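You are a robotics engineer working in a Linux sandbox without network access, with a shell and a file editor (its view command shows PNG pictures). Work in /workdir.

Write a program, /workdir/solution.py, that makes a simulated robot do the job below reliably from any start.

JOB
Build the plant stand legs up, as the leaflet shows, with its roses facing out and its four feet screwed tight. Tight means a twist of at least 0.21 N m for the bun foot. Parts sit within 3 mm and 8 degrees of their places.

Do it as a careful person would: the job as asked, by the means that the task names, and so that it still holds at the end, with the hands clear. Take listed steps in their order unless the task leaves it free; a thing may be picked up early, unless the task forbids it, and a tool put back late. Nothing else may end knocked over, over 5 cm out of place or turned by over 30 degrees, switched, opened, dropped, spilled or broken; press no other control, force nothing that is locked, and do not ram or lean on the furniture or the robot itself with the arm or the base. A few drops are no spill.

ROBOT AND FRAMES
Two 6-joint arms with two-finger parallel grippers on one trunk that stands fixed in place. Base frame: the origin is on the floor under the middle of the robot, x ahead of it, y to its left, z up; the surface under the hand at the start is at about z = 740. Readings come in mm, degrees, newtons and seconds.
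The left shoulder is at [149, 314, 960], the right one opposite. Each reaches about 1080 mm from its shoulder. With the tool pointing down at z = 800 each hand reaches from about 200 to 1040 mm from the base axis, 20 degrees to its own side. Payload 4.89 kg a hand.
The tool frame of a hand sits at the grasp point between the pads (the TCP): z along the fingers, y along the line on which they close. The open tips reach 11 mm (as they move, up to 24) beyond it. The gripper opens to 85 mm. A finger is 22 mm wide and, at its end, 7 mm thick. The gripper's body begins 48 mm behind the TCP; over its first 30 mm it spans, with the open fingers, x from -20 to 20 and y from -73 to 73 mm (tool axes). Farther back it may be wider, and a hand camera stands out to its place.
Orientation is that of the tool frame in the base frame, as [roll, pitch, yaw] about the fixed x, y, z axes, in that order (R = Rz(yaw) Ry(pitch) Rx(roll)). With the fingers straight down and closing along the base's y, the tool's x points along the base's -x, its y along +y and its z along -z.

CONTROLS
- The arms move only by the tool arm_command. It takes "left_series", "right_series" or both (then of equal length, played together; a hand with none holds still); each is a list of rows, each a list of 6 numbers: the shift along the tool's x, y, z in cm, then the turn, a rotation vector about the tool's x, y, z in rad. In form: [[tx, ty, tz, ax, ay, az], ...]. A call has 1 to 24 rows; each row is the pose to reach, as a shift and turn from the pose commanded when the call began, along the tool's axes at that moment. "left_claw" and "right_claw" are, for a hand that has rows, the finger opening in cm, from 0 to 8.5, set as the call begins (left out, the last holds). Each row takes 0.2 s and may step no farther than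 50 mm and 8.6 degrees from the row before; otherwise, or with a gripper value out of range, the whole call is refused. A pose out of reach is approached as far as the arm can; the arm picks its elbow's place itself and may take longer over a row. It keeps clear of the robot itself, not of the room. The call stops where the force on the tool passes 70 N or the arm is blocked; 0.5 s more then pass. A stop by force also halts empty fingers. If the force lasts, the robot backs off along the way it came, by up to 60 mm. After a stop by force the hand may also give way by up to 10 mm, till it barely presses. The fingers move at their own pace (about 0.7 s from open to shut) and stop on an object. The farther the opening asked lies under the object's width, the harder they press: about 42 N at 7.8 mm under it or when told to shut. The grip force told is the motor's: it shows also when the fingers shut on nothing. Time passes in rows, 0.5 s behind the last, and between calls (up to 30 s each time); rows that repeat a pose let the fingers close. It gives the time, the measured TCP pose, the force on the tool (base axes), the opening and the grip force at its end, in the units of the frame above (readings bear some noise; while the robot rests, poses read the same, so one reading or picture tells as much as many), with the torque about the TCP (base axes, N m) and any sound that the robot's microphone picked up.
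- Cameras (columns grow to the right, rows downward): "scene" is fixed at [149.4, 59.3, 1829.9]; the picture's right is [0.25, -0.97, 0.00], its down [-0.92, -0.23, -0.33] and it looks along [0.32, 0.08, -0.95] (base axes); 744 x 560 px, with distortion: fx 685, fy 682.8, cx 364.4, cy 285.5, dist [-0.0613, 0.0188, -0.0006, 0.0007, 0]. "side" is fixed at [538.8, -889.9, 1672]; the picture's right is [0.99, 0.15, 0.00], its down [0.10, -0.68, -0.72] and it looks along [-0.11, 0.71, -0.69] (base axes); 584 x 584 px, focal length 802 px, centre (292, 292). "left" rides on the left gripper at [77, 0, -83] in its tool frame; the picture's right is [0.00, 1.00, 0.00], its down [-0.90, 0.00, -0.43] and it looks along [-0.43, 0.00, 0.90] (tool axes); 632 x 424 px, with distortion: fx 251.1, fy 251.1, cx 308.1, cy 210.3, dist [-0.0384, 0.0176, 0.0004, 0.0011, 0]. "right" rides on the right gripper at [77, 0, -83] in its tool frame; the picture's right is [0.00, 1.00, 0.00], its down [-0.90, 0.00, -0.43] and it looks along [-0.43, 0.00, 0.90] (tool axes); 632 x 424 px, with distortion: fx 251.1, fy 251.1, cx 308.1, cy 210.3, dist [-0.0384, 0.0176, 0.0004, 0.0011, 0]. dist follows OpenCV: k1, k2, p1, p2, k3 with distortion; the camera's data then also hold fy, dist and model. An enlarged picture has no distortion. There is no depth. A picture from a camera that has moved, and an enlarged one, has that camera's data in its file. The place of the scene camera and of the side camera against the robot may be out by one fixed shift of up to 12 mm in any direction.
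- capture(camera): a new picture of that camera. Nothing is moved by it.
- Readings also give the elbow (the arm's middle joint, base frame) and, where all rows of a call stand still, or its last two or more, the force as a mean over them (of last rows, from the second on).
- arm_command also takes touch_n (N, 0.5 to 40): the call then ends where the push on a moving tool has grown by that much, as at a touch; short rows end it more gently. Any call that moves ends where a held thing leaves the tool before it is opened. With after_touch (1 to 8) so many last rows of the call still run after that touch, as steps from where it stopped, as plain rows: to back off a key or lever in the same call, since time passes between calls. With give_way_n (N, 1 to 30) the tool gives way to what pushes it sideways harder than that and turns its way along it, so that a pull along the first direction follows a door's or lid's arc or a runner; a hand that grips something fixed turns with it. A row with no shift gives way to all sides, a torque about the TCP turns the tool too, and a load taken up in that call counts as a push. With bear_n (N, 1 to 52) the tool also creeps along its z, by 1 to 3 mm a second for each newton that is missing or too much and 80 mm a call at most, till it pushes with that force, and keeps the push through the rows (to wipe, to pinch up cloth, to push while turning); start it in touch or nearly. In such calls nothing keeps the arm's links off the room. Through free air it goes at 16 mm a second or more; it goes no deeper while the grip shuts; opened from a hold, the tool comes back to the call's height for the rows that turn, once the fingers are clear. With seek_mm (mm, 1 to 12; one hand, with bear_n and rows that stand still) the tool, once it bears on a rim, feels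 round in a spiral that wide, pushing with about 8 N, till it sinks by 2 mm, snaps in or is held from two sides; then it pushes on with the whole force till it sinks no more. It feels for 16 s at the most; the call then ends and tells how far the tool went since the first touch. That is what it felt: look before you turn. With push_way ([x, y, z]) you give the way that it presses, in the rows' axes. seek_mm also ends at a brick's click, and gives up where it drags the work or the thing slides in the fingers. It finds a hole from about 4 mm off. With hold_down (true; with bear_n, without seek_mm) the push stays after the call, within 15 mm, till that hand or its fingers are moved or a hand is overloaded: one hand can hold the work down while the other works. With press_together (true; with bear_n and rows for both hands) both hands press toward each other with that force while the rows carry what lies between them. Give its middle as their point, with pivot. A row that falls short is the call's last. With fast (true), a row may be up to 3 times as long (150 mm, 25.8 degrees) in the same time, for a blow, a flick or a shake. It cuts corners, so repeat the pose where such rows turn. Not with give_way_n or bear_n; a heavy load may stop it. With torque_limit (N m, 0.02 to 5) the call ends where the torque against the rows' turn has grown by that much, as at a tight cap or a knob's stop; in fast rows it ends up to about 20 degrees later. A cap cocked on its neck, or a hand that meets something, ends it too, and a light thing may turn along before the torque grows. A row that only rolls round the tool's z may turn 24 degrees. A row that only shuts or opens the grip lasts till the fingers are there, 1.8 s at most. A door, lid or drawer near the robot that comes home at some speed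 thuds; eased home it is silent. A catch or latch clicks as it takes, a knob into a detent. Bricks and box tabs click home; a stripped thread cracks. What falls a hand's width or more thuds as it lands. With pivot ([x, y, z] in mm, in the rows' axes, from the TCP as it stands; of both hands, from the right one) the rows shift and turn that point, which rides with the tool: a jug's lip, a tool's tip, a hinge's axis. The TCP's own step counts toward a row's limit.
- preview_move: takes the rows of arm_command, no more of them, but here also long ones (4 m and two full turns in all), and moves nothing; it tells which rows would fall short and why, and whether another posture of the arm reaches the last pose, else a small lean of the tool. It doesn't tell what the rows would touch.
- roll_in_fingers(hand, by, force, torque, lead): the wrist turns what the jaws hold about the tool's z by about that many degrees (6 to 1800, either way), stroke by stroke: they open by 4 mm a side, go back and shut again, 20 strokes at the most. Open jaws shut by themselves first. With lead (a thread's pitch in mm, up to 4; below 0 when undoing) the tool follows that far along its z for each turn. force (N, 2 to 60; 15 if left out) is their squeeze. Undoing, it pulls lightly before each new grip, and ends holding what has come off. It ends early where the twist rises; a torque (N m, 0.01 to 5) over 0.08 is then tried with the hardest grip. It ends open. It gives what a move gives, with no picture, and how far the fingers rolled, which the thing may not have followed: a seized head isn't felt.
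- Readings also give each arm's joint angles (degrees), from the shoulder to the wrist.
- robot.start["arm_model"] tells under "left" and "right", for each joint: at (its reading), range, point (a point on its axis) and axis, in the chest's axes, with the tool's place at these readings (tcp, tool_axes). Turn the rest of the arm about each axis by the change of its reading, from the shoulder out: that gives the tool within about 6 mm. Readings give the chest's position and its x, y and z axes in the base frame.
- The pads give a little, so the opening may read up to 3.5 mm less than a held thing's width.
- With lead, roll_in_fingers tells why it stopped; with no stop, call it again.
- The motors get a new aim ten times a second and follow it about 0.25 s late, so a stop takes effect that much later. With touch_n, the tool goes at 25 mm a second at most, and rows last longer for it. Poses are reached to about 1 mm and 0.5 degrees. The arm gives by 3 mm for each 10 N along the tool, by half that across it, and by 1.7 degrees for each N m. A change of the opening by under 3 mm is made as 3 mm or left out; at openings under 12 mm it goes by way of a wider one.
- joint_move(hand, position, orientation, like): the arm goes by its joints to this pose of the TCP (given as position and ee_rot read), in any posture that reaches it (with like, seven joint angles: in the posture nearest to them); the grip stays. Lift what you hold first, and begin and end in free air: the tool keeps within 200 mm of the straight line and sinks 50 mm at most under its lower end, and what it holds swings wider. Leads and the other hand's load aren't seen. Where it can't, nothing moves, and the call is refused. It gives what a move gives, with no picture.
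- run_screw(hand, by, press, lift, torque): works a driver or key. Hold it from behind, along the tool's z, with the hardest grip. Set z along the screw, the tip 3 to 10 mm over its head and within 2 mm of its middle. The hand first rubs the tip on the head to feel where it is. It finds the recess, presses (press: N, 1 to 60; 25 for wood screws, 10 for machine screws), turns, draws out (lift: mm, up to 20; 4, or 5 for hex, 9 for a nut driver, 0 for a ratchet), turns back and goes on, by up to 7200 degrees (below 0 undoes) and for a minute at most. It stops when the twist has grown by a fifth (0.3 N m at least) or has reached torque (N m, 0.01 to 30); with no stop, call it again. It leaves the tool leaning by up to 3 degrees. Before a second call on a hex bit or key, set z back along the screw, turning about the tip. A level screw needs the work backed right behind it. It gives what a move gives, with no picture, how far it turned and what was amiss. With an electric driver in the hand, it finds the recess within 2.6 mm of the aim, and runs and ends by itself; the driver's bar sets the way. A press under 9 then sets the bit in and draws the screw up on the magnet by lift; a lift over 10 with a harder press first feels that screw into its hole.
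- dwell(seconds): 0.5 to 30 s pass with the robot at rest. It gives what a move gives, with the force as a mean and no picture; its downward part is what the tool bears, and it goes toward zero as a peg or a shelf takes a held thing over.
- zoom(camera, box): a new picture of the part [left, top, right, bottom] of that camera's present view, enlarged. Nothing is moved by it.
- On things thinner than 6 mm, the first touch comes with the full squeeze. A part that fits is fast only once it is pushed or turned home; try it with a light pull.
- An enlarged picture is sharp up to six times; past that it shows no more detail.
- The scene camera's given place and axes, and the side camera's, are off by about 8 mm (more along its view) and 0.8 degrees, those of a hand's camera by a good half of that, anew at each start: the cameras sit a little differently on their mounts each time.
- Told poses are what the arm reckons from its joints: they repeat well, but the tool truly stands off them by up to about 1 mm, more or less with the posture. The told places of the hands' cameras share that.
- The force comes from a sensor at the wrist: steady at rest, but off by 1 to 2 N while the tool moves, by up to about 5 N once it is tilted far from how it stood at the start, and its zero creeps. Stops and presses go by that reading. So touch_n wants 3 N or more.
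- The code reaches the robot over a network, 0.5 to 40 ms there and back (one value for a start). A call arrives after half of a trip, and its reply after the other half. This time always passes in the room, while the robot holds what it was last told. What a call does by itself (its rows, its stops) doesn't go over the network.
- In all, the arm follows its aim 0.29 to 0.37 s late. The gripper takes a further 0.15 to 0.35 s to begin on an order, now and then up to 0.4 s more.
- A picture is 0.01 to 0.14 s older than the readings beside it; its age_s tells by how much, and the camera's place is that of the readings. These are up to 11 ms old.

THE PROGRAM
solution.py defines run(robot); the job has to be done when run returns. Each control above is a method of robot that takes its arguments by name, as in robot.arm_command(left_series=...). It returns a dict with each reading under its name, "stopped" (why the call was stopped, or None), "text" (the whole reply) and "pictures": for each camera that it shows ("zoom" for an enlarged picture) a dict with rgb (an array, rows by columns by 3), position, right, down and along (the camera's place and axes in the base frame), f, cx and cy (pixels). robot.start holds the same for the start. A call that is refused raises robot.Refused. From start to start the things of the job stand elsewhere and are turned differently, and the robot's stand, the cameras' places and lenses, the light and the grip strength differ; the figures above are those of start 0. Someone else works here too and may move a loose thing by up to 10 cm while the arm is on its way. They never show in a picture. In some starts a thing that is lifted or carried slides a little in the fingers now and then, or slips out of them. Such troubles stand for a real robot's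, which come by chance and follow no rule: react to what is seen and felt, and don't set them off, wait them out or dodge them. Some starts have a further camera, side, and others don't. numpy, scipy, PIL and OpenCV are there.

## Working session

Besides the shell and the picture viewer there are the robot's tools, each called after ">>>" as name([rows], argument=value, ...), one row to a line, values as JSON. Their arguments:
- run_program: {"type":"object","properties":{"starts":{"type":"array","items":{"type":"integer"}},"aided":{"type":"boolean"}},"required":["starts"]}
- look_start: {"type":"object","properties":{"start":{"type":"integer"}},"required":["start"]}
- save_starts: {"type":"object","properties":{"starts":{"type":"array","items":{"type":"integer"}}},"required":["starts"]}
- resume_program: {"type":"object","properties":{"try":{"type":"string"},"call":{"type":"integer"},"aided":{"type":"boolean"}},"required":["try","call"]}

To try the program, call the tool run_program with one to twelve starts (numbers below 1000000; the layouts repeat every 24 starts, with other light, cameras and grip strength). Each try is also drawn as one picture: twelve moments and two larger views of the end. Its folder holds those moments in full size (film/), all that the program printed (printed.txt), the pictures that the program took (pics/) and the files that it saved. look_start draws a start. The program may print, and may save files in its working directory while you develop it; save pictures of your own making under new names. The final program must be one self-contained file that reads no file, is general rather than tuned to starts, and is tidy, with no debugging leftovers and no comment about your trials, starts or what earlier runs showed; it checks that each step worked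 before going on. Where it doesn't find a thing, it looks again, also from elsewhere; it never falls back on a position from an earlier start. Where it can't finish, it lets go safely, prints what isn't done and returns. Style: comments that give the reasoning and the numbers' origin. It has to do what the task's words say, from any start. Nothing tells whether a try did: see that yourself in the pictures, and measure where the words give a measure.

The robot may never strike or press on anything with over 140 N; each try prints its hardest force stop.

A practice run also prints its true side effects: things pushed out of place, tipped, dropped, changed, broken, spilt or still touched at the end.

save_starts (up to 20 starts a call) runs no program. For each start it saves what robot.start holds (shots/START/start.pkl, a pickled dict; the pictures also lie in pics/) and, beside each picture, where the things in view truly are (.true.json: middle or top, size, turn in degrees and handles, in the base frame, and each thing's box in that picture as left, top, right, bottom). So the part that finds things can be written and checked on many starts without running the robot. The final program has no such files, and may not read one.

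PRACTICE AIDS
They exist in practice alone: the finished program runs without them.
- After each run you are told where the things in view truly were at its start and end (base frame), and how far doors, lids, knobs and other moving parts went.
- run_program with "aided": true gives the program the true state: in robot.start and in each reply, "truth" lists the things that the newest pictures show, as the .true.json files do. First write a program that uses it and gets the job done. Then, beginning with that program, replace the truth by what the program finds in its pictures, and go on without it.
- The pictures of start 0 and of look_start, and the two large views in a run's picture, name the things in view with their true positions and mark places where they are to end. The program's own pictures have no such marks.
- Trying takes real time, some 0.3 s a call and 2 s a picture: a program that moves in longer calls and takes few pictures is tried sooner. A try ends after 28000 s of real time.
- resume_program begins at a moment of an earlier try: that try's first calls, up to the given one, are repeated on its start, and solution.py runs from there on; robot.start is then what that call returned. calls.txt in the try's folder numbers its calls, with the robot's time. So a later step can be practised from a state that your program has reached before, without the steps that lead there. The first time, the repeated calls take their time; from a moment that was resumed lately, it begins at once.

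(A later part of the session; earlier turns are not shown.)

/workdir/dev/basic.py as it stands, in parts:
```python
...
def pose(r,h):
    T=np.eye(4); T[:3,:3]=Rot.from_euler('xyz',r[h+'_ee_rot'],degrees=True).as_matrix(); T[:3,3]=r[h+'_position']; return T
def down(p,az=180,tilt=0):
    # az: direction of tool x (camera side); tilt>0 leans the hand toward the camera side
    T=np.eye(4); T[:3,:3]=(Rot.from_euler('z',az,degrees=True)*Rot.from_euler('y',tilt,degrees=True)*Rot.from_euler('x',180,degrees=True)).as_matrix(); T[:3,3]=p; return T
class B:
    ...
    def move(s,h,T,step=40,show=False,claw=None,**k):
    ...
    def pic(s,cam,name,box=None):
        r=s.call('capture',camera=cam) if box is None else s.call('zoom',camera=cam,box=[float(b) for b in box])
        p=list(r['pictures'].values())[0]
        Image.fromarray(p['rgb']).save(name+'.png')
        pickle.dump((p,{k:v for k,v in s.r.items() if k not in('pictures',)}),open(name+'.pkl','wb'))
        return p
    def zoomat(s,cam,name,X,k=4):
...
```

>>> run_program(starts=[14])

```text
start 14: the program ran to its end; ended at 16 s after 22 calls; force stops 0; side effects: none; picture: runs/006_start14/film.png
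truly, at the start (base frame, mm): stand top middle [764.0, 333.0, 828.0], turned -90.0 degrees; corner block middle [642.0, 477.0, 760.0], turned 35.0 degrees; rose apron middle [603.0, 141.0, 766.0], turned -92.0 degrees; turned leg middle [570.0, 621.0, 787.0], turned 79.0 degrees; corner block middle [561.0, 464.0, 760.0], turned -159.0 degrees; rose apron middle [673.0, 139.0, 766.0], turned -92.0 degrees; turned leg middle [591.0, 341.0, 787.0], turned -55.0 degrees; corner block middle [569.0, 259.0, 760.0], turned 133.0 degrees; rose apron middle [743.0, 137.0, 766.0], turned -92.0 degrees; turned leg middle [951.0, 696.0, 787.0], turned -53.0 degrees; corner block middle [720.0, 675.0, 760.0], turned 162.0 degrees; rose apron middle [813.0, 135.0, 766.0], turned -92.0 degrees; turned leg middle [875.0, 684.0, 787.0], turned -96.0 degrees; cross rail middle [747.0, 29.0, 746.0], turned -1.0 degrees; cross rail middle [646.0, -27.0, 746.0], turned 5.0 degrees; bun foot middle [627.0, 668.0, 753.0], turned 127.0 degrees
truly, at the end (base frame, mm): stand top middle [764.0, 333.0, 828.0], turned -90.0 degrees; corner block middle [642.0, 477.0, 760.0], turned 35.0 degrees; rose apron middle [603.0, 141.0, 766.0], turned -92.0 degrees; turned leg middle [570.0, 621.0, 787.0], turned 79.0 degrees; corner block middle [561.0, 464.0, 760.0], turned -159.0 degrees; rose apron middle [673.0, 139.0, 766.0], turned -92.0 degrees; turned leg middle [591.0, 341.0, 787.0], turned -55.0 degrees; corner block middle [569.0, 259.0, 760.0], turned 133.0 degrees; rose apron middle [743.0, 137.0, 766.0], turned -92.0 degrees; turned leg middle [951.0, 696.0, 787.0], turned -53.0 degrees; corner block middle [720.0, 675.0, 760.0], turned 162.0 degrees; rose apron middle [813.0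, 135.0, 766.0], turned -92.0 degrees; turned leg middle [875.0, 684.0, 787.0], turned -96.0 degrees; cross rail middle [747.0, 29.0, 746.0], turned -1.0 degrees; cross rail middle [646.0, -27.0, 746.0], turned 5.0 degrees; bun foot middle [627.0, 668.0, 753.0], turned 127.0 degrees
er); short by 397.0 mm and 0.0 degrees; no clear posture reaches the last pose from here)
dwell {'seconds': 0.5} real 0.38 t 15.7 stopped None []
time: 15.7
left_position: [559.6, 330.1, 1000.4]
left_ee_rot: [-179.9, 0.1, -90.0]
left_ft_force: [0.2, -0.2, -0.5]
left_mean force: [0.17, -0.25, -0.37]
left_torque: [0.02, 0.0, 0.0]
left_opening: 85.3
left_finger_force: 0.1
left_joint angles: [-5.1, 3.2, 0.0, 108.0, 111.3, 90.1, 84.9]
left_elbow: [85.0, 414.9, 1383.9]
right_position: [559.5, 0.3, 1000.2]
right_ee_rot: [179.9, 0.2, 180.0]
right_ft_force: [-0.2, 0.6, -0.1]
right_mean force: [-0.09, 0.36, 0.04]
right_torque: [-0.09, -0.02, 0.01]
right_opening: 85.3
right_finger_force: 0.0
right_joint angles: [28.2, 22.4, 0.0, 84.1, 106.7, 90.0, 28.3]
right_elbow: [198.9, -337.1, 1353.0]
chest position: [0.2, 0.1, 960.2]
chest axes: [[1.0, 0.0, 0.0], [0.0, 1.0, 0.0], [0.0, 0.0, 1.0]]
{'stopped': None, 'text': 'time: 15.7\nleft_position: [559.6, 330.1, 1000.4]\nleft_ee_rot: [-179.9, 0.1, -90.0]\nleft_ft_force: [0.2, -0.2, -0.5]\nleft_mean force: [0.17, -0.25, -0.37]\nleft_torque: [0.02, 0.0, 0.0]\nleft_opening: 85.3\nleft_finger_force: 0.1\nleft_joint angles: [-5.1, 3.2, 0.0, 108.0, 111.3, 90.1, 84.9]\nleft_elbow: [85.0, 414.9, 1383.9]\nright_position: [559.5, 0.3, 1000.2]\nright_ee_rot: [179.9, 0.2, 180.0]\nright_ft_force: [-0.2, 0.6, -0.1]\nright_mean force: [-0.09, 0.36, 0.04]\nright_torque: [-0.09, -0.02, 0.01]\nright_opening: 85.3\nright_finger_force: 0.0\nright_joint angles: [28.2, 22.4, 0.0, 84.1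, 106.7, 90.0, 28.3]\nright_elbow: [198.9, -337.1, 1353.0]\nchest position: [0.2, 0.1, 960.2]\nchest axes: [[1.0, 0.0, 0.0], [0.0, 1.0, 0.0], [0.0, 0.0, 1.0]]', 'time': 15.7, 'left_position': [559.6, 330.1, 1000.4], 'left_ee_rot': [-179.9, 0.1, -90.0], 'left_ft_force': [0.2, -0.2, -0.5], 'left_mean force': [0.17, -0.25, -0.37], 'left_torque': [0.02, 0.0, 0.0], 'left_opening': 85.3, 'left_finger_force': 0.1, 'left_joint angles': [-5.1, 3.2, 0.0, 108.0, 111.3, 90.1, 84.9], 'left_elbow': [85.0, 414.9, 1383.9], 'right_position': [559.5, 0.3, 1000.2], 'right_ee_rot': [179.9, 0.2, 180.0], 'right_ft_force': [-0.2, 0.6, -0.1], 'right_mean force': [-0.09, 0.36, 0.04], 'right_torque': [-0.09, -0.02, 0.01], 'right_opening': 85.3, 'right_finger_force': 0.0, 'right_joint angles': [28.2, 22.4, 0.0, 84.1, 106.7, 90.0, 28.3], 'right_elbow': [198.9, -337.1, 1353.0], 'chest position': [0.2, 0.1, 960.2], 'chest axes': [[1.0, 0.0, 0.0], [0.0, 1.0, 0.0], [0.0, 0.0, 1.0]], 'pictures': {}}
```

```bash
cd /workdir; grep -v "^left_\|^right_\|^chest" runs/006_start14/printed.txt | cut -c1-400; cat > dev/mont.py <<'EOF'
import sys,glob
from PIL import Image, ImageDraw
import os
out=sys.argv[1]; cols=int(sys.argv[2]); sc=float(sys.argv[3]); fs=sys.argv[4:]
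ims=[Image.open(f).convert('RGB') for f in fs]
w=int(max(i.width for i in ims)*sc); h=int(max(i.height for i in ims)*sc)
M=Image.new('RGB',(w*cols,h*((len(ims)+cols-1)//cols)))
for k,(i,f) in enumerate(zip(ims,fs)):
    i=i.resize((int(i.width*sc),int(i.height*sc)),Image.LANCZOS); ImageDraw.Draw(i).text((3,3),os.path.basename(f),fill=(255,0,0))
    M.paste(i,((k%cols)*w,(k//cols)*h))
M.save(out)
EOF
cd runs/006_start14; python3 ../../dev/mont.py ../../pics/m.png 3 1 a0.png block_a.png block_b.png leg_a.png a1.png apron_a.png apron_b.png rail_a.png rod_a.png;  python3 ../../dev/mont.py ../../pics/m2.png 3 1 grip_side.png grip_side2.png grip_top.png
```

```text
arm_command {} real 0.92 t 1.9 stopped None []
time: 1.9
left joints allow a turn about the tool's z of: [150.0, -190.0]
   err [ 0.7 -0.2 -0.2] [ 0.   0.2 -0. ] [-20.0, 9.6, 0.0, 117.5, 126.9, 90.1, -20.0] F [-0.7, -0.5, 0.1]
arm_command {} real 0.40 t 2.8 stopped None []
   err [-0.2  0.   0. ] [ 0.  0. -0.] [-20.1, 9.7, 0.0, 117.5, 127.1, 90.0, -20.1] F [-0.5, -0.5, 0.3]
capture {'camera': 'left'} real 0.67 t 2.8 stopped None ['left']
taken
capture {'camera': 'left'} real 0.49 t 2.8 stopped None ['left']
zoom {'camera': 'left', 'box': [233.73430515321445, 137.30505870119856, 391.73430515321445, 243.30505870119856]} real 0.47 t 2.8 stopped None ['zoom']
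zoom {'camera': 'left', 'box': [246.0638954797996, 213.02569813779843, 404.0638954797996, 319.02569813779843]} real 0.45 t 2.8 stopped None ['zoom']
zoom {'camera': 'left', 'box': [61.55826919760442, 161.508531364112, 272.22493586427106, 302.8418646974454]} real 0.47 t 2.8 stopped None ['zoom']
arm_command {} real 0.86 t 5.5 stopped None []
   err [ 0.2 -0.4  0.2] [ 0.1  0.2 -0. ] [33.8, 48.0, 0.0, 60.2, 108.0, 90.0, 33.8] F [-0.3, 0.3, 0.3]
capture {'camera': 'right'} real 0.83 t 5.5 stopped None ['right']
zoom {'camera': 'right', 'box': [330.36255305199666, 111.3945348127319, 456.76255305199663, 196.19453481273192]} real 0.48 t 5.5 stopped None ['zoom']
zoom {'camera': 'right', 'box': [160.97158679128648, 123.32083876305887, 476.9715867912865, 335.3208387630589]} real 0.54 t 5.5 stopped None ['zoom']
zoom {'camera': 'right', 'box': [109.28774500561046, 210.3122016415956, 319.9544116722771, 351.645534974929]} real 0.50 t 5.5 stopped None ['zoom']
zoom {'camera': 'right', 'box': [421.3333333333333, 282.66666666666663, 632.0, 424.0]} real 0.53 t 5.5 stopped None ['zoom']
arm_command {} real 0.70 t 8.0 stopped None []
   err [ 0.2 -0.3 -0.6] [-0.1 -0.2 -0. ] [33.8, 44.0, 0.0, 49.4, 93.6, 90.0, 33.8] F [-0.5, 0.3, 0.2]
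arm_command {} real 0.53 t 9.3 stopped None []
   err [-0.1  0.1  0.3] [ 0.  0. -0.] [-20.1, 2.5, 0.0, 108.9, 111.4, 90.0, -20.1] F [-0.3, -0.5, -0.2]
arm_command {} real 1.17 t 12.4 stopped None []
   err [-0.4 -0.4 -0.6] [ 0.1 -0.2  0. ] [-5.0, 3.3, 0.0, 107.9, 111.3, 90.2, 85.0] F [-0.1, -0.1, 0.1]
arm_command {} real 0.92 t 13.9 stopped None []
   err [-0.1  0.  -0.2] [-0.3 -0.3 -0. ] [28.2, 22.4, 0.0, 84.1, 106.9, 89.9, 28.2] F [-0.1, 0.1, 0.2]
zoom {'camera': 'side', 'box': [84.92745490052577, 171.89999256129266, 279.5941215671924, 366.5666592279593]} real 0.58 t 13.9 stopped None ['zoom']
zoom {'camera': 'side', 'box': [54.77707769769002, 36.76103112556679, 249.4437443643567, 231.42769779223346]} real 0.60 t 13.9 stopped None ['zoom']
zoom {'camera': 'scene', 'box': [256.6586642308831, 258.5319245446997, 504.6586642308831, 445.1985912113663]} real 0.85 t 13.9 stopped None ['zoom']
preview_move {} real 0.23 t 13.9 stopped None []
left hand would fall short: row 2 (row 2: joint 3 at its end (1 is at the shoulder); short by 397.0 mm and 0.0 degrees; no clear posture reaches the last pose from here)
dwell {'seconds': 0.5} real 0.38 t 15.7 stopped None []
time: 15.7
{'stopped': None, 'text': 'time: 15.7\nleft_position: [559.6, 330.1, 1000.4]\nleft_ee_rot: [-179.9, 0.1, -90.0]\nleft_ft_force: [0.2, -0.2, -0.5]\nleft_mean force: [0.17, -0.25, -0.37]\nleft_torque: [0.02, 0.0, 0.0]\nleft_opening: 85.3\nleft_finger_force: 0.1\nleft_joint angles: [-5.1, 3.2, 0.0, 108.0, 111.3, 90.1, 84.9]\nleft_elbow: [85.0, 414.9, 1383.9]\nright_position: [559.5, 0.3, 1000.2]\nrig
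```

View /workdir/pics/m.png

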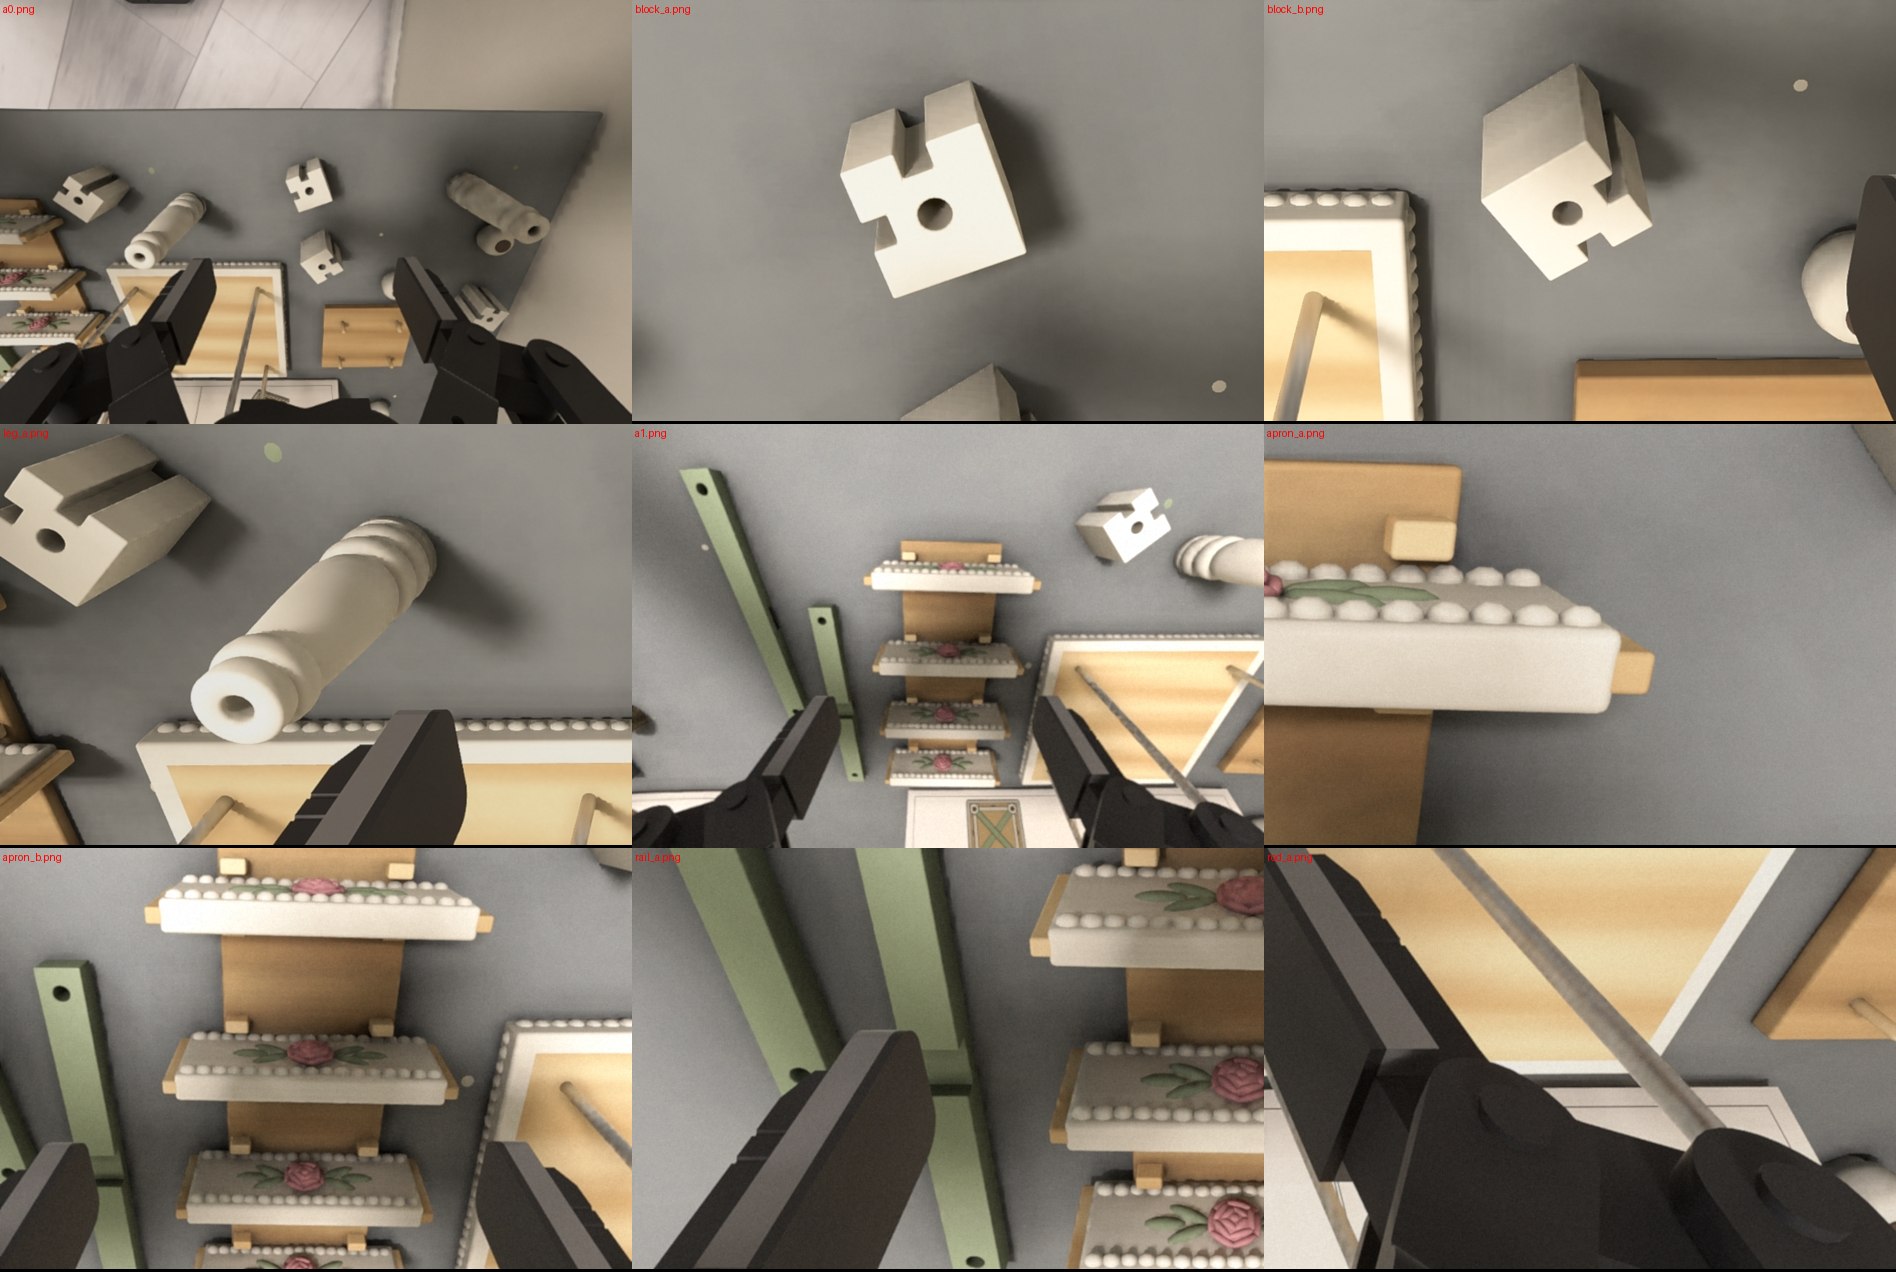

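View /workdir/pics/m2.png

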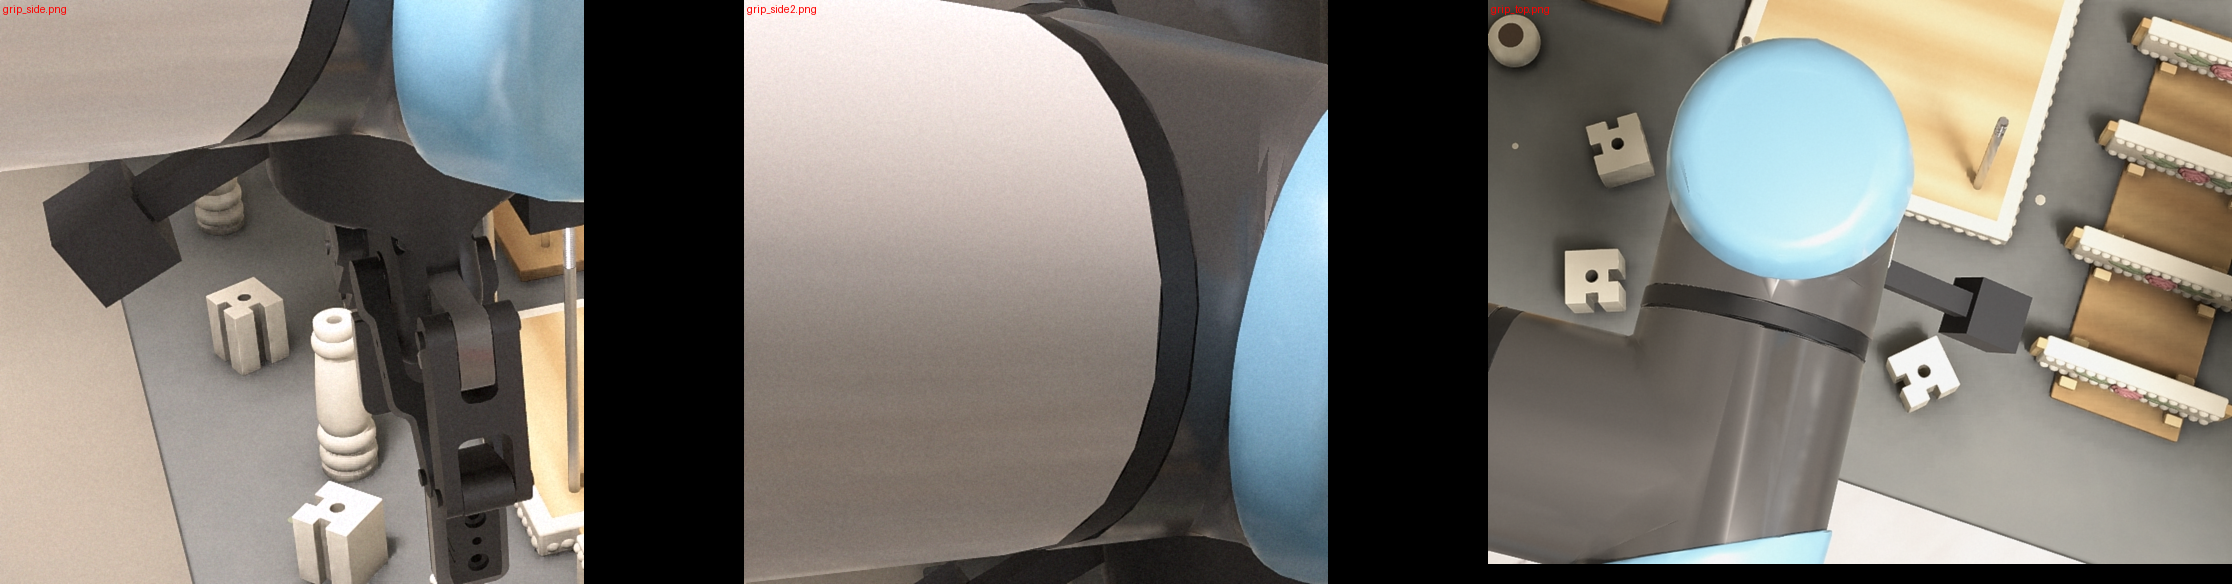

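```bash
cd /workdir; cat dev/basic.py > solution.py; cat >> solution.py <<'EOF'
def run(robot):
    b=B(robot)
    def mv(h,T,**k): b.move(h,T,**k); b.move(h,T)
    # gripper from the side: right camera looks along +y
    mv('left',down([500,300,1050],az=180))
    mv('right',down([500,-40,1000],az=180))
    T=np.eye(4); T[:3,:3]=(Rot.from_euler('x',100,degrees=True)).as_matrix()@down([0,0,0],az=270)[:3,:3]; T[:3,3]=[500,40,1130]
    mv('right',down([500,-40,1000],az=270))
    mv('right',down([500,40,1130],az=270,tilt=64.5))
    b.pic('right','g_full')
    b.zoomat('right','g_y',[520,300,1130],1.8)
    mv('left',down([500,300,1050],az=90))
    b.zoomat('right','g_x85',[500,300,1130],1.8)
    mv('left',down([500,300,1050],az=90),claw=45)
    b.zoomat('right','g_x45',[500,300,1130],1.8)
    mv('left',down([500,300,1050],az=90),claw=16)
    b.zoomat('right','g_x16',[500,300,1130],1.8)
    mv('left',down([500,300,1050],az=180),claw=85)
    mv('right',down([500,-40,1000],az=270))
    mv('right',down([500,-40,1000],az=180))
    # stand from several poses
    k=0
    for p,az,t in [([740,333,1010],180,0),([764,333,1030],90,0),([764,333,1030],250,0),([660,333,960],180,20)]:
        mv('left',down(p,az,t))
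        b.zoomat('left','s%d'%k,[764,333,800],1.6)
        for j,(dx,dy) in enumerate([(-72,-72),(-72,72),(72,72),(72,-72)]):
            b.zoomat('left','s%d_tip%d'%(k,j),[764+dx,333+dy,905],6)
        k+=1
    mv('left',down([560,470,960],180,0))
    k=0
    for p,az,t in [([570,464,850],180,0),([580,464,870],240,0),([580,464,870],120,0)]:
        mv('left',down(p,az,t))
        b.zoomat('left','b%d'%k,[561,464,765],4); k+=1
    mv('left',down([530,341,960],180,0))
    mv('left',down([560,341,870],180,40))
    b.zoomat('left','leg0',[591,341,790],2.2)
    mv('left',down([530,341,960],180,0))
    mv('left',down([600,600,930],200,0))
    b.zoomat('left','foot0',[627,668,755],6)
    mv('left',down([530,500,1000],180,0))
    k=0
    for p,az,t in [([640,141,880],180,0),([603,141,880],250,0)]:
        mv('right',down(p,az,t))
        b.zoomat('right','ap%d'%k,[603,141,775],2); k+=1
    mv('right',down([730,29,900],270,0))
    b.zoomat('right','rail0',[747,29,746],1.6)
    b.zoomat('right','rail1',[747,29,746],6)
    b.zoomat('right','rail2',[645,31,746],6)
    mv('right',down([500,-200,1000],180,0))
    b.pic('scene','scene'); b.pic('side','side')
EOF
```

```text
(no output)
```

>>> run_program(starts=[14])

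```text
start 14: the program ran to its end; ended at 95 s after 91 calls; force stops 0; side effects: none; picture: runs/007_start14/film.png
truly, at the start (base frame, mm): stand top middle [764.0, 333.0, 828.0], turned -90.0 degrees; corner block middle [642.0, 477.0, 760.0], turned 35.0 degrees; rose apron middle [603.0, 141.0, 766.0], turned -92.0 degrees; turned leg middle [570.0, 621.0, 787.0], turned 79.0 degrees; corner block middle [561.0, 464.0, 760.0], turned -159.0 degrees; rose apron middle [673.0, 139.0, 766.0], turned -92.0 degrees; turned leg middle [591.0, 341.0, 787.0], turned -55.0 degrees; corner block middle [569.0, 259.0, 760.0], turned 133.0 degrees; rose apron middle [743.0, 137.0, 766.0], turned -92.0 degrees; turned leg middle [951.0, 696.0, 787.0], turned -53.0 degrees; corner block middle [720.0, 675.0, 760.0], turned 162.0 degrees; rose apron middle [813.0, 135.0, 766.0], turned -92.0 degrees; turned leg middle [875.0, 684.0, 787.0], turned -96.0 degrees; cross rail middle [747.0, 29.0, 746.0], turned -1.0 degrees; cross rail middle [646.0, -27.0, 746.0], turned 5.0 degrees; bun foot middle [627.0, 668.0, 753.0], turned 127.0 degrees
truly, at the end (base frame, mm): stand top middle [764.0, 333.0, 828.0], turned -90.0 degrees; corner block middle [642.0, 477.0, 760.0], turned 35.0 degrees; rose apron middle [603.0, 141.0, 766.0], turned -92.0 degrees; turned leg middle [570.0, 621.0, 787.0], turned 79.0 degrees; corner block middle [561.0, 464.0, 760.0], turned -159.0 degrees; rose apron middle [673.0, 139.0, 766.0], turned -92.0 degrees; turned leg middle [591.0, 341.0, 787.0], turned -55.0 degrees; corner block middle [569.0, 259.0, 760.0], turned 133.0 degrees; rose apron middle [743.0, 137.0, 766.0], turned -92.0 degrees; turned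 leg middle [951.0, 696.0, 787.0], turned -53.0 degrees; corner block middle [720.0, 675.0, 760.0], turned 162.0 degrees; rose apron middle [813.0, 135.0, 766.0], turned -92.0 degrees; turned leg middle [875.0, 684.0, 787.0], turned -96.0 degrees; cross rail middle [747.0, 29.0, 746.0], turned -1.0 degrees; cross rail middle [646.0, -27.0, 746.0], turned 5.0 degrees; bun foot middle [627.0, 668.0, 753.0], turned 127.0 degrees
5.97726132055465, 408.75894689254875, 246.64392798722133]} real 0.42 t 78.4 stopped None ['zoom']
arm_command {} real 0.63 t 80.1 stopped None []
   err [-0.3  0.1  0.7] [-0.3 -0.   0. ] [-25.8, -0.9, 0.0, 112.5, 111.7, 90.3, -25.8] F [0.1, 0.0, 0.1]
arm_command {} real 0.35 t 81.0 stopped None []
   err [-0.7  0.  -0.2] [-0.2  0.1  0. ] [-25.8, -0.9, 0.0, 112.2, 111.4, 90.2, -25.8] F [0.0, -0.1, 0.4]
arm_command {} real 0.80 t 83.1 stopped None []
   err [0.9 0.  0.7] [ 0.1  0.1 -0. ] [34.5, 49.1, 0.0, 58.2, 107.1, 90.1, 34.5] F [0.2, 0.1, 0.5]
arm_command {} real 0.64 t 84.0 stopped None []
   err [-1.  -0.7  0.1] [ 0. -0.  0.] [34.4, 49.2, 0.0, 58.0, 107.2, 90.0, 34.4] F [-0.7, 0.2, 0.5]
zoom {'camera': 'right', 'box': [151.04304875101167, 42.63995643422737, 467.04304875101167, 254.63995643422737]} real 0.45 t 84.0 stopped None ['zoom']
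arm_command {} real 0.98 t 86.7 stopped None []
   err [-0.42  0.9  -0.1 ] [ 0.  -0.1  0.1] [36.1, 45.2, 0.0, 65.4, 110.6, 89.9, -33.8] F [-0.2, 0.1, 0.3]
arm_command {} real 0.35 t 87.5 stopped None []
   err [-0.09 -0.82 -0.1 ] [ 0.  -0.1  0.1] [36.0, 45.3, 0.0, 65.2, 110.5, 89.9, -33.9] F [-0.1, 0.3, 0.5]
zoom {'camera': 'right', 'box': [151.1151913563811, 89.68654982346621, 467.1151913563811, 301.6865498234662]} real 0.54 t 87.5 stopped None ['zoom']
arm_command {} real 0.73 t 89.5 stopped None []
   err [ 0.2  0.5 -0.3] [-0.1  0.1 -0.2] [24.3, 48.2, 0.0, 56.7, 104.7, 90.1, -65.9] F [-0.3, 0.4, 0.1]
arm_command {} real 0.63 t 90.3 stopped None []
   err [-0.4 -0.6 -0.3] [ 0.   0.2 -0.1] [24.3, 48.4, 0.0, 56.4, 104.7, 90.2, -65.8] F [-0.2, 0.2, 0.1]
zoom {'camera': 'right', 'box': [93.95482027374078, 44.64921016796154, 488.9548202737408, 309.64921016796154]} real 0.42 t 90.3 stopped None ['zoom']
zoom {'camera': 'right', 'box': [238.78815360707412, 141.8158768346282, 344.12148694040746, 212.48254350129488]} real 0.46 t 90.3 stopped None ['zoom']
zoom {'camera': 'right', 'box': [341.98796201455787, 143.931203588226, 447.32129534789124, 214.59787025489268]} real 0.48 t 90.3 stopped None ['zoom']
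arm_command {} real 1.27 t 94.1 stopped None []
   err [1.  0.1 1.3] [-0.4 -0.1  0.2] [10.6, 0.9, 0.0, 110.7, 111.8, 89.6, 10.8] F [0.1, 0.7, 0.4]
arm_command {} real 0.35 t 95.0 stopped None []
   err [-0.2  0.6 -0.1] [ 0.2 -0.1  0.2] [10.9, 1.1, 0.0, 110.2, 111.5, 90.2, 11.1] F [-0.2, 0.5, 0.2]
capture {'camera': 'scene'} real 1.00 t 95.0 stopped None ['scene']
capture {'camera': 'side'} real 0.55 t 95.0 stopped None ['side']
```

```bash
cd /workdir/runs/007_start14; grep err printed.txt | cut -c1-60 | awk 'NR%2==0' | head -30; python3 ../../dev/mont.py ../../pics/m.png 3 1 g_y.png g_x85.png g_x45.png g_x16.png s0.png s3.png s0_tip0.png s3_tip0.png s1_tip1.png leg0.png foot0.png ap0.png rail0.png rail1.png rail2.png
```

```text
   err [-0.4  0.7  0.1] [ 0.   0.1 -0. ] [-2.0, -6.1, 0.0, 1
   err [-0.8 -0.5 -0.2] [ 0.  0. -0.] [27.4, 13.2, 0.0, 96.4
   err [-0.1  0.3 -0.1] [-0.1  0.  -0.1] [27.5, 13.1, 0.0, 9
   err [-0.1  -0.3  -0.49] [ 0.09 -0.    0.04] [13.2, 6.9, 0
   err [ 0.2 -0.4  0. ] [-0.2 -0.1 -0.3] [-1.9, -6.3, 0.0, 1
   err [-0.1 -0.6 -0.1] [-0.1  0.4 -0.3] [-1.6, -6.2, 0.0, 1
   err [-0.1 -0.8  0. ] [ 0.3 -0.3  0.2] [-2.0, -6.1, 0.0, 1
   err [-0.2 -0.4 -0.1] [-0.2 -0.   0.1] [-1.7, -6.1, 0.0, 1
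   err [ 0.5 -0.1  0.6] [-0.1  0.  -0.1] [27.4, 13.1, 0.0, 9
   err [-0.2  0.3  0. ] [ 0. -0.  0.] [27.5, 13.2, 0.0, 96.5
   err [ 0.3  0.  -0.8] [ 0.1 -0.2  0.1] [-4.0, 26.4, 0.0, 7
   err [0.7 0.  1.1] [ 0.1 -0.1  0.2] [-3.9, 29.5, 0.0, 69.1
   err [0.52 0.56 0.1 ] [-0.1 -0.1 -0. ] [-3.8, 29.4, 0.0, 6
   err [ 0.5   0.3  -0.39] [-0.1 -0.2 -0. ] [-5.3, 12.1, 0.0
   err [ 0.3  0.4 -0.4] [0.2 0.2 0.1] [-21.2, 5.0, 0.0, 112.
   err [-0.4  0.4  0.5] [-0.2  0.2 -0.3] [-20.0, 16.1, 0.0, 
   err [-0.15 -0.26  0.4 ] [ 0.4 -0.1  0.1] [-19.8, 14.9, 0.
   err [ 0.52 -0.51 -0.3 ] [ 0.1 -0.  -0.1] [-19.8, 14.9, 0.
   err [-0.6 -0.2 -0.2] [ 0.2 -0.2 -0.2] [-6.9, 1.4, 0.0, 11
   err [ 0.76 -0.2   0.28] [-0.04 -0.4   0.3 ] [-9.3, 18.2, 
   err [ 0.1 -0.5  0.6] [ 0.2  0.4 -0.1] [-6.8, 1.6, 0.0, 11
   err [ 0.36 -0.4   0.  ] [-0.1 -0.4  0.1] [-32.0, 15.4, 0.
   err [-0.7  0.  -0.2] [-0.2  0.1  0. ] [-25.8, -0.9, 0.0, 
   err [-1.  -0.7  0.1] [ 0. -0.  0.] [34.4, 49.2, 0.0, 58.0
   err [-0.09 -0.82 -0.1 ] [ 0.  -0.1  0.1] [36.0, 45.3, 0.0
   err [-0.4 -0.6 -0.3] [ 0.   0.2 -0.1] [24.3, 48.4, 0.0, 5
   err [-0.2  0.6 -0.1] [ 0.2 -0.1  0.2] [10.9, 1.1, 0.0, 11
```

View /workdir/pics/m.png

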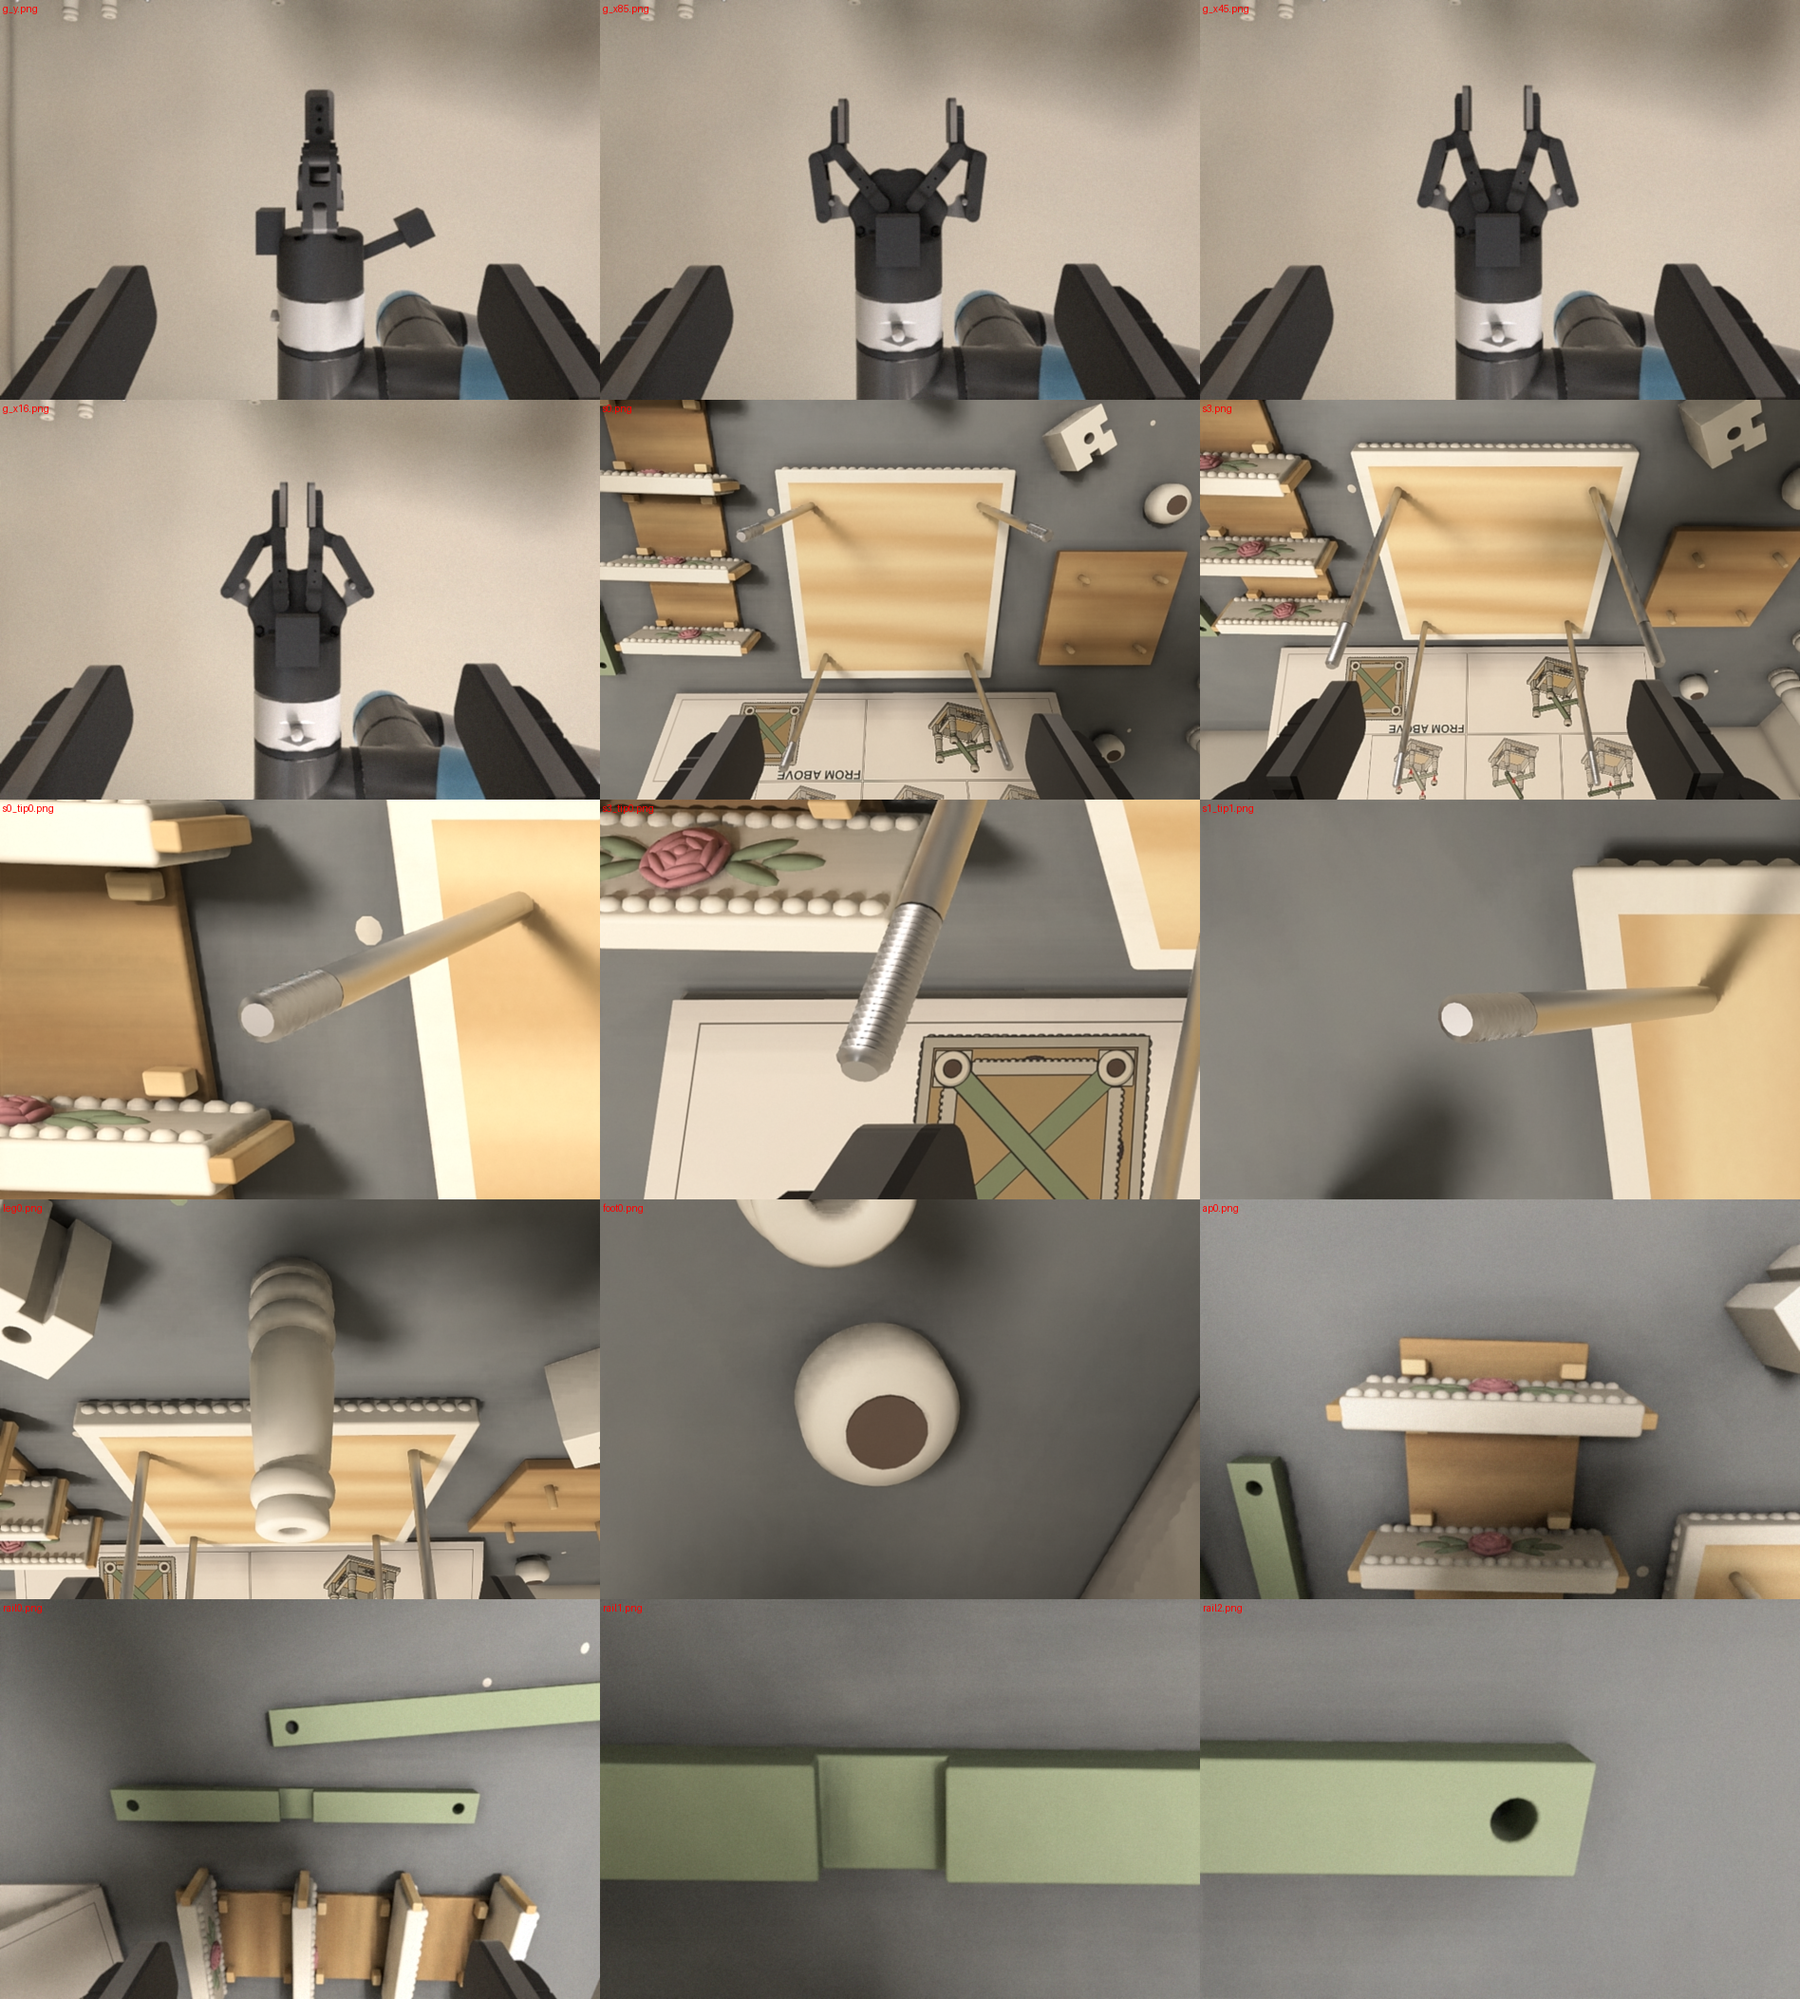

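```bash
cd /workdir; cat dev/basic.py > solution.py; cat >> solution.py <<'EOF'
def run(robot):
    b=B(robot)
    h='left'
    C=[pose(b.r,h)]
    def rep(tag,r):
        b.r.update(r)
        E=np.linalg.inv(C[0])@pose(b.r,h)
        print('%-14s t=%.1f'%(tag,b.r['time']),E[:3,3].round(2),np.degrees(Rot.from_matrix(E[:3,:3]).as_rotvec()).round(2),b.r[h+'_ft_force'],r['stopped'])
    def rel(d,rv=(0,0,0),n=1,hold=0,**k):
        d=np.array(d,float); rv=np.radians(rv)
        rows=[[float(x) for x in np.r_[d/10*i/n,rv*i/n]] for i in list(range(1,n+1))+[n]*hold]
        r=robot.arm_command(left_series=rows,**k)
        D=np.eye(4); D[:3,3]=d; D[:3,:3]=Rot.from_rotvec(rv).as_matrix(); C[0]=C[0]@D
        rep(str(d.tolist())+str(k or ''),r)
    def dw(t=0.5): rep('dwell',robot.dwell(seconds=t))
    dw()
    rel([-250,-180,0],n=8); dw(); dw(); dw(2); dw(5)
    rel([0,0,0]); rel([0,0,0]); rel([0,0,0],hold=5)
    for i in range(6): rel([0.3,0,0])
    for i in range(6): rel([-0.3,0,0])
    for i in range(4): rel([0,0.5,0])
    for i in range(4): rel([0,-0.5,0])
    rel([0,0,60],n=10); dw(); rel([0,0,10],n=5);  rel([0,0,10],n=5); rel([0,0,10],n=5,touch_n=4); rel([0,0,10],n=5,touch_n=4);rel([0,0,-10],n=5); rel([0,0,-10],n=5);
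    for i in range(3): rel([0,0,0],(0,0,0.3))
    for i in range(3): rel([0,0,0],(0,0,-0.3))
    rel([20,0,0],n=2); rel([-20,0,0],n=2); rel([20,0,0],n=2); rel([-20,0,0],n=2); rel([0,20,0],n=2); rel([0,-20,0],n=2);
    for i in range(3):
        r=robot.capture(camera='left'); p=r['pictures']['left']; print(p['position'],p['along'],p['right'], b.r['left_position'],b.r['left_ee_rot'])
        dw()
EOF
```

```text
(no output)
```

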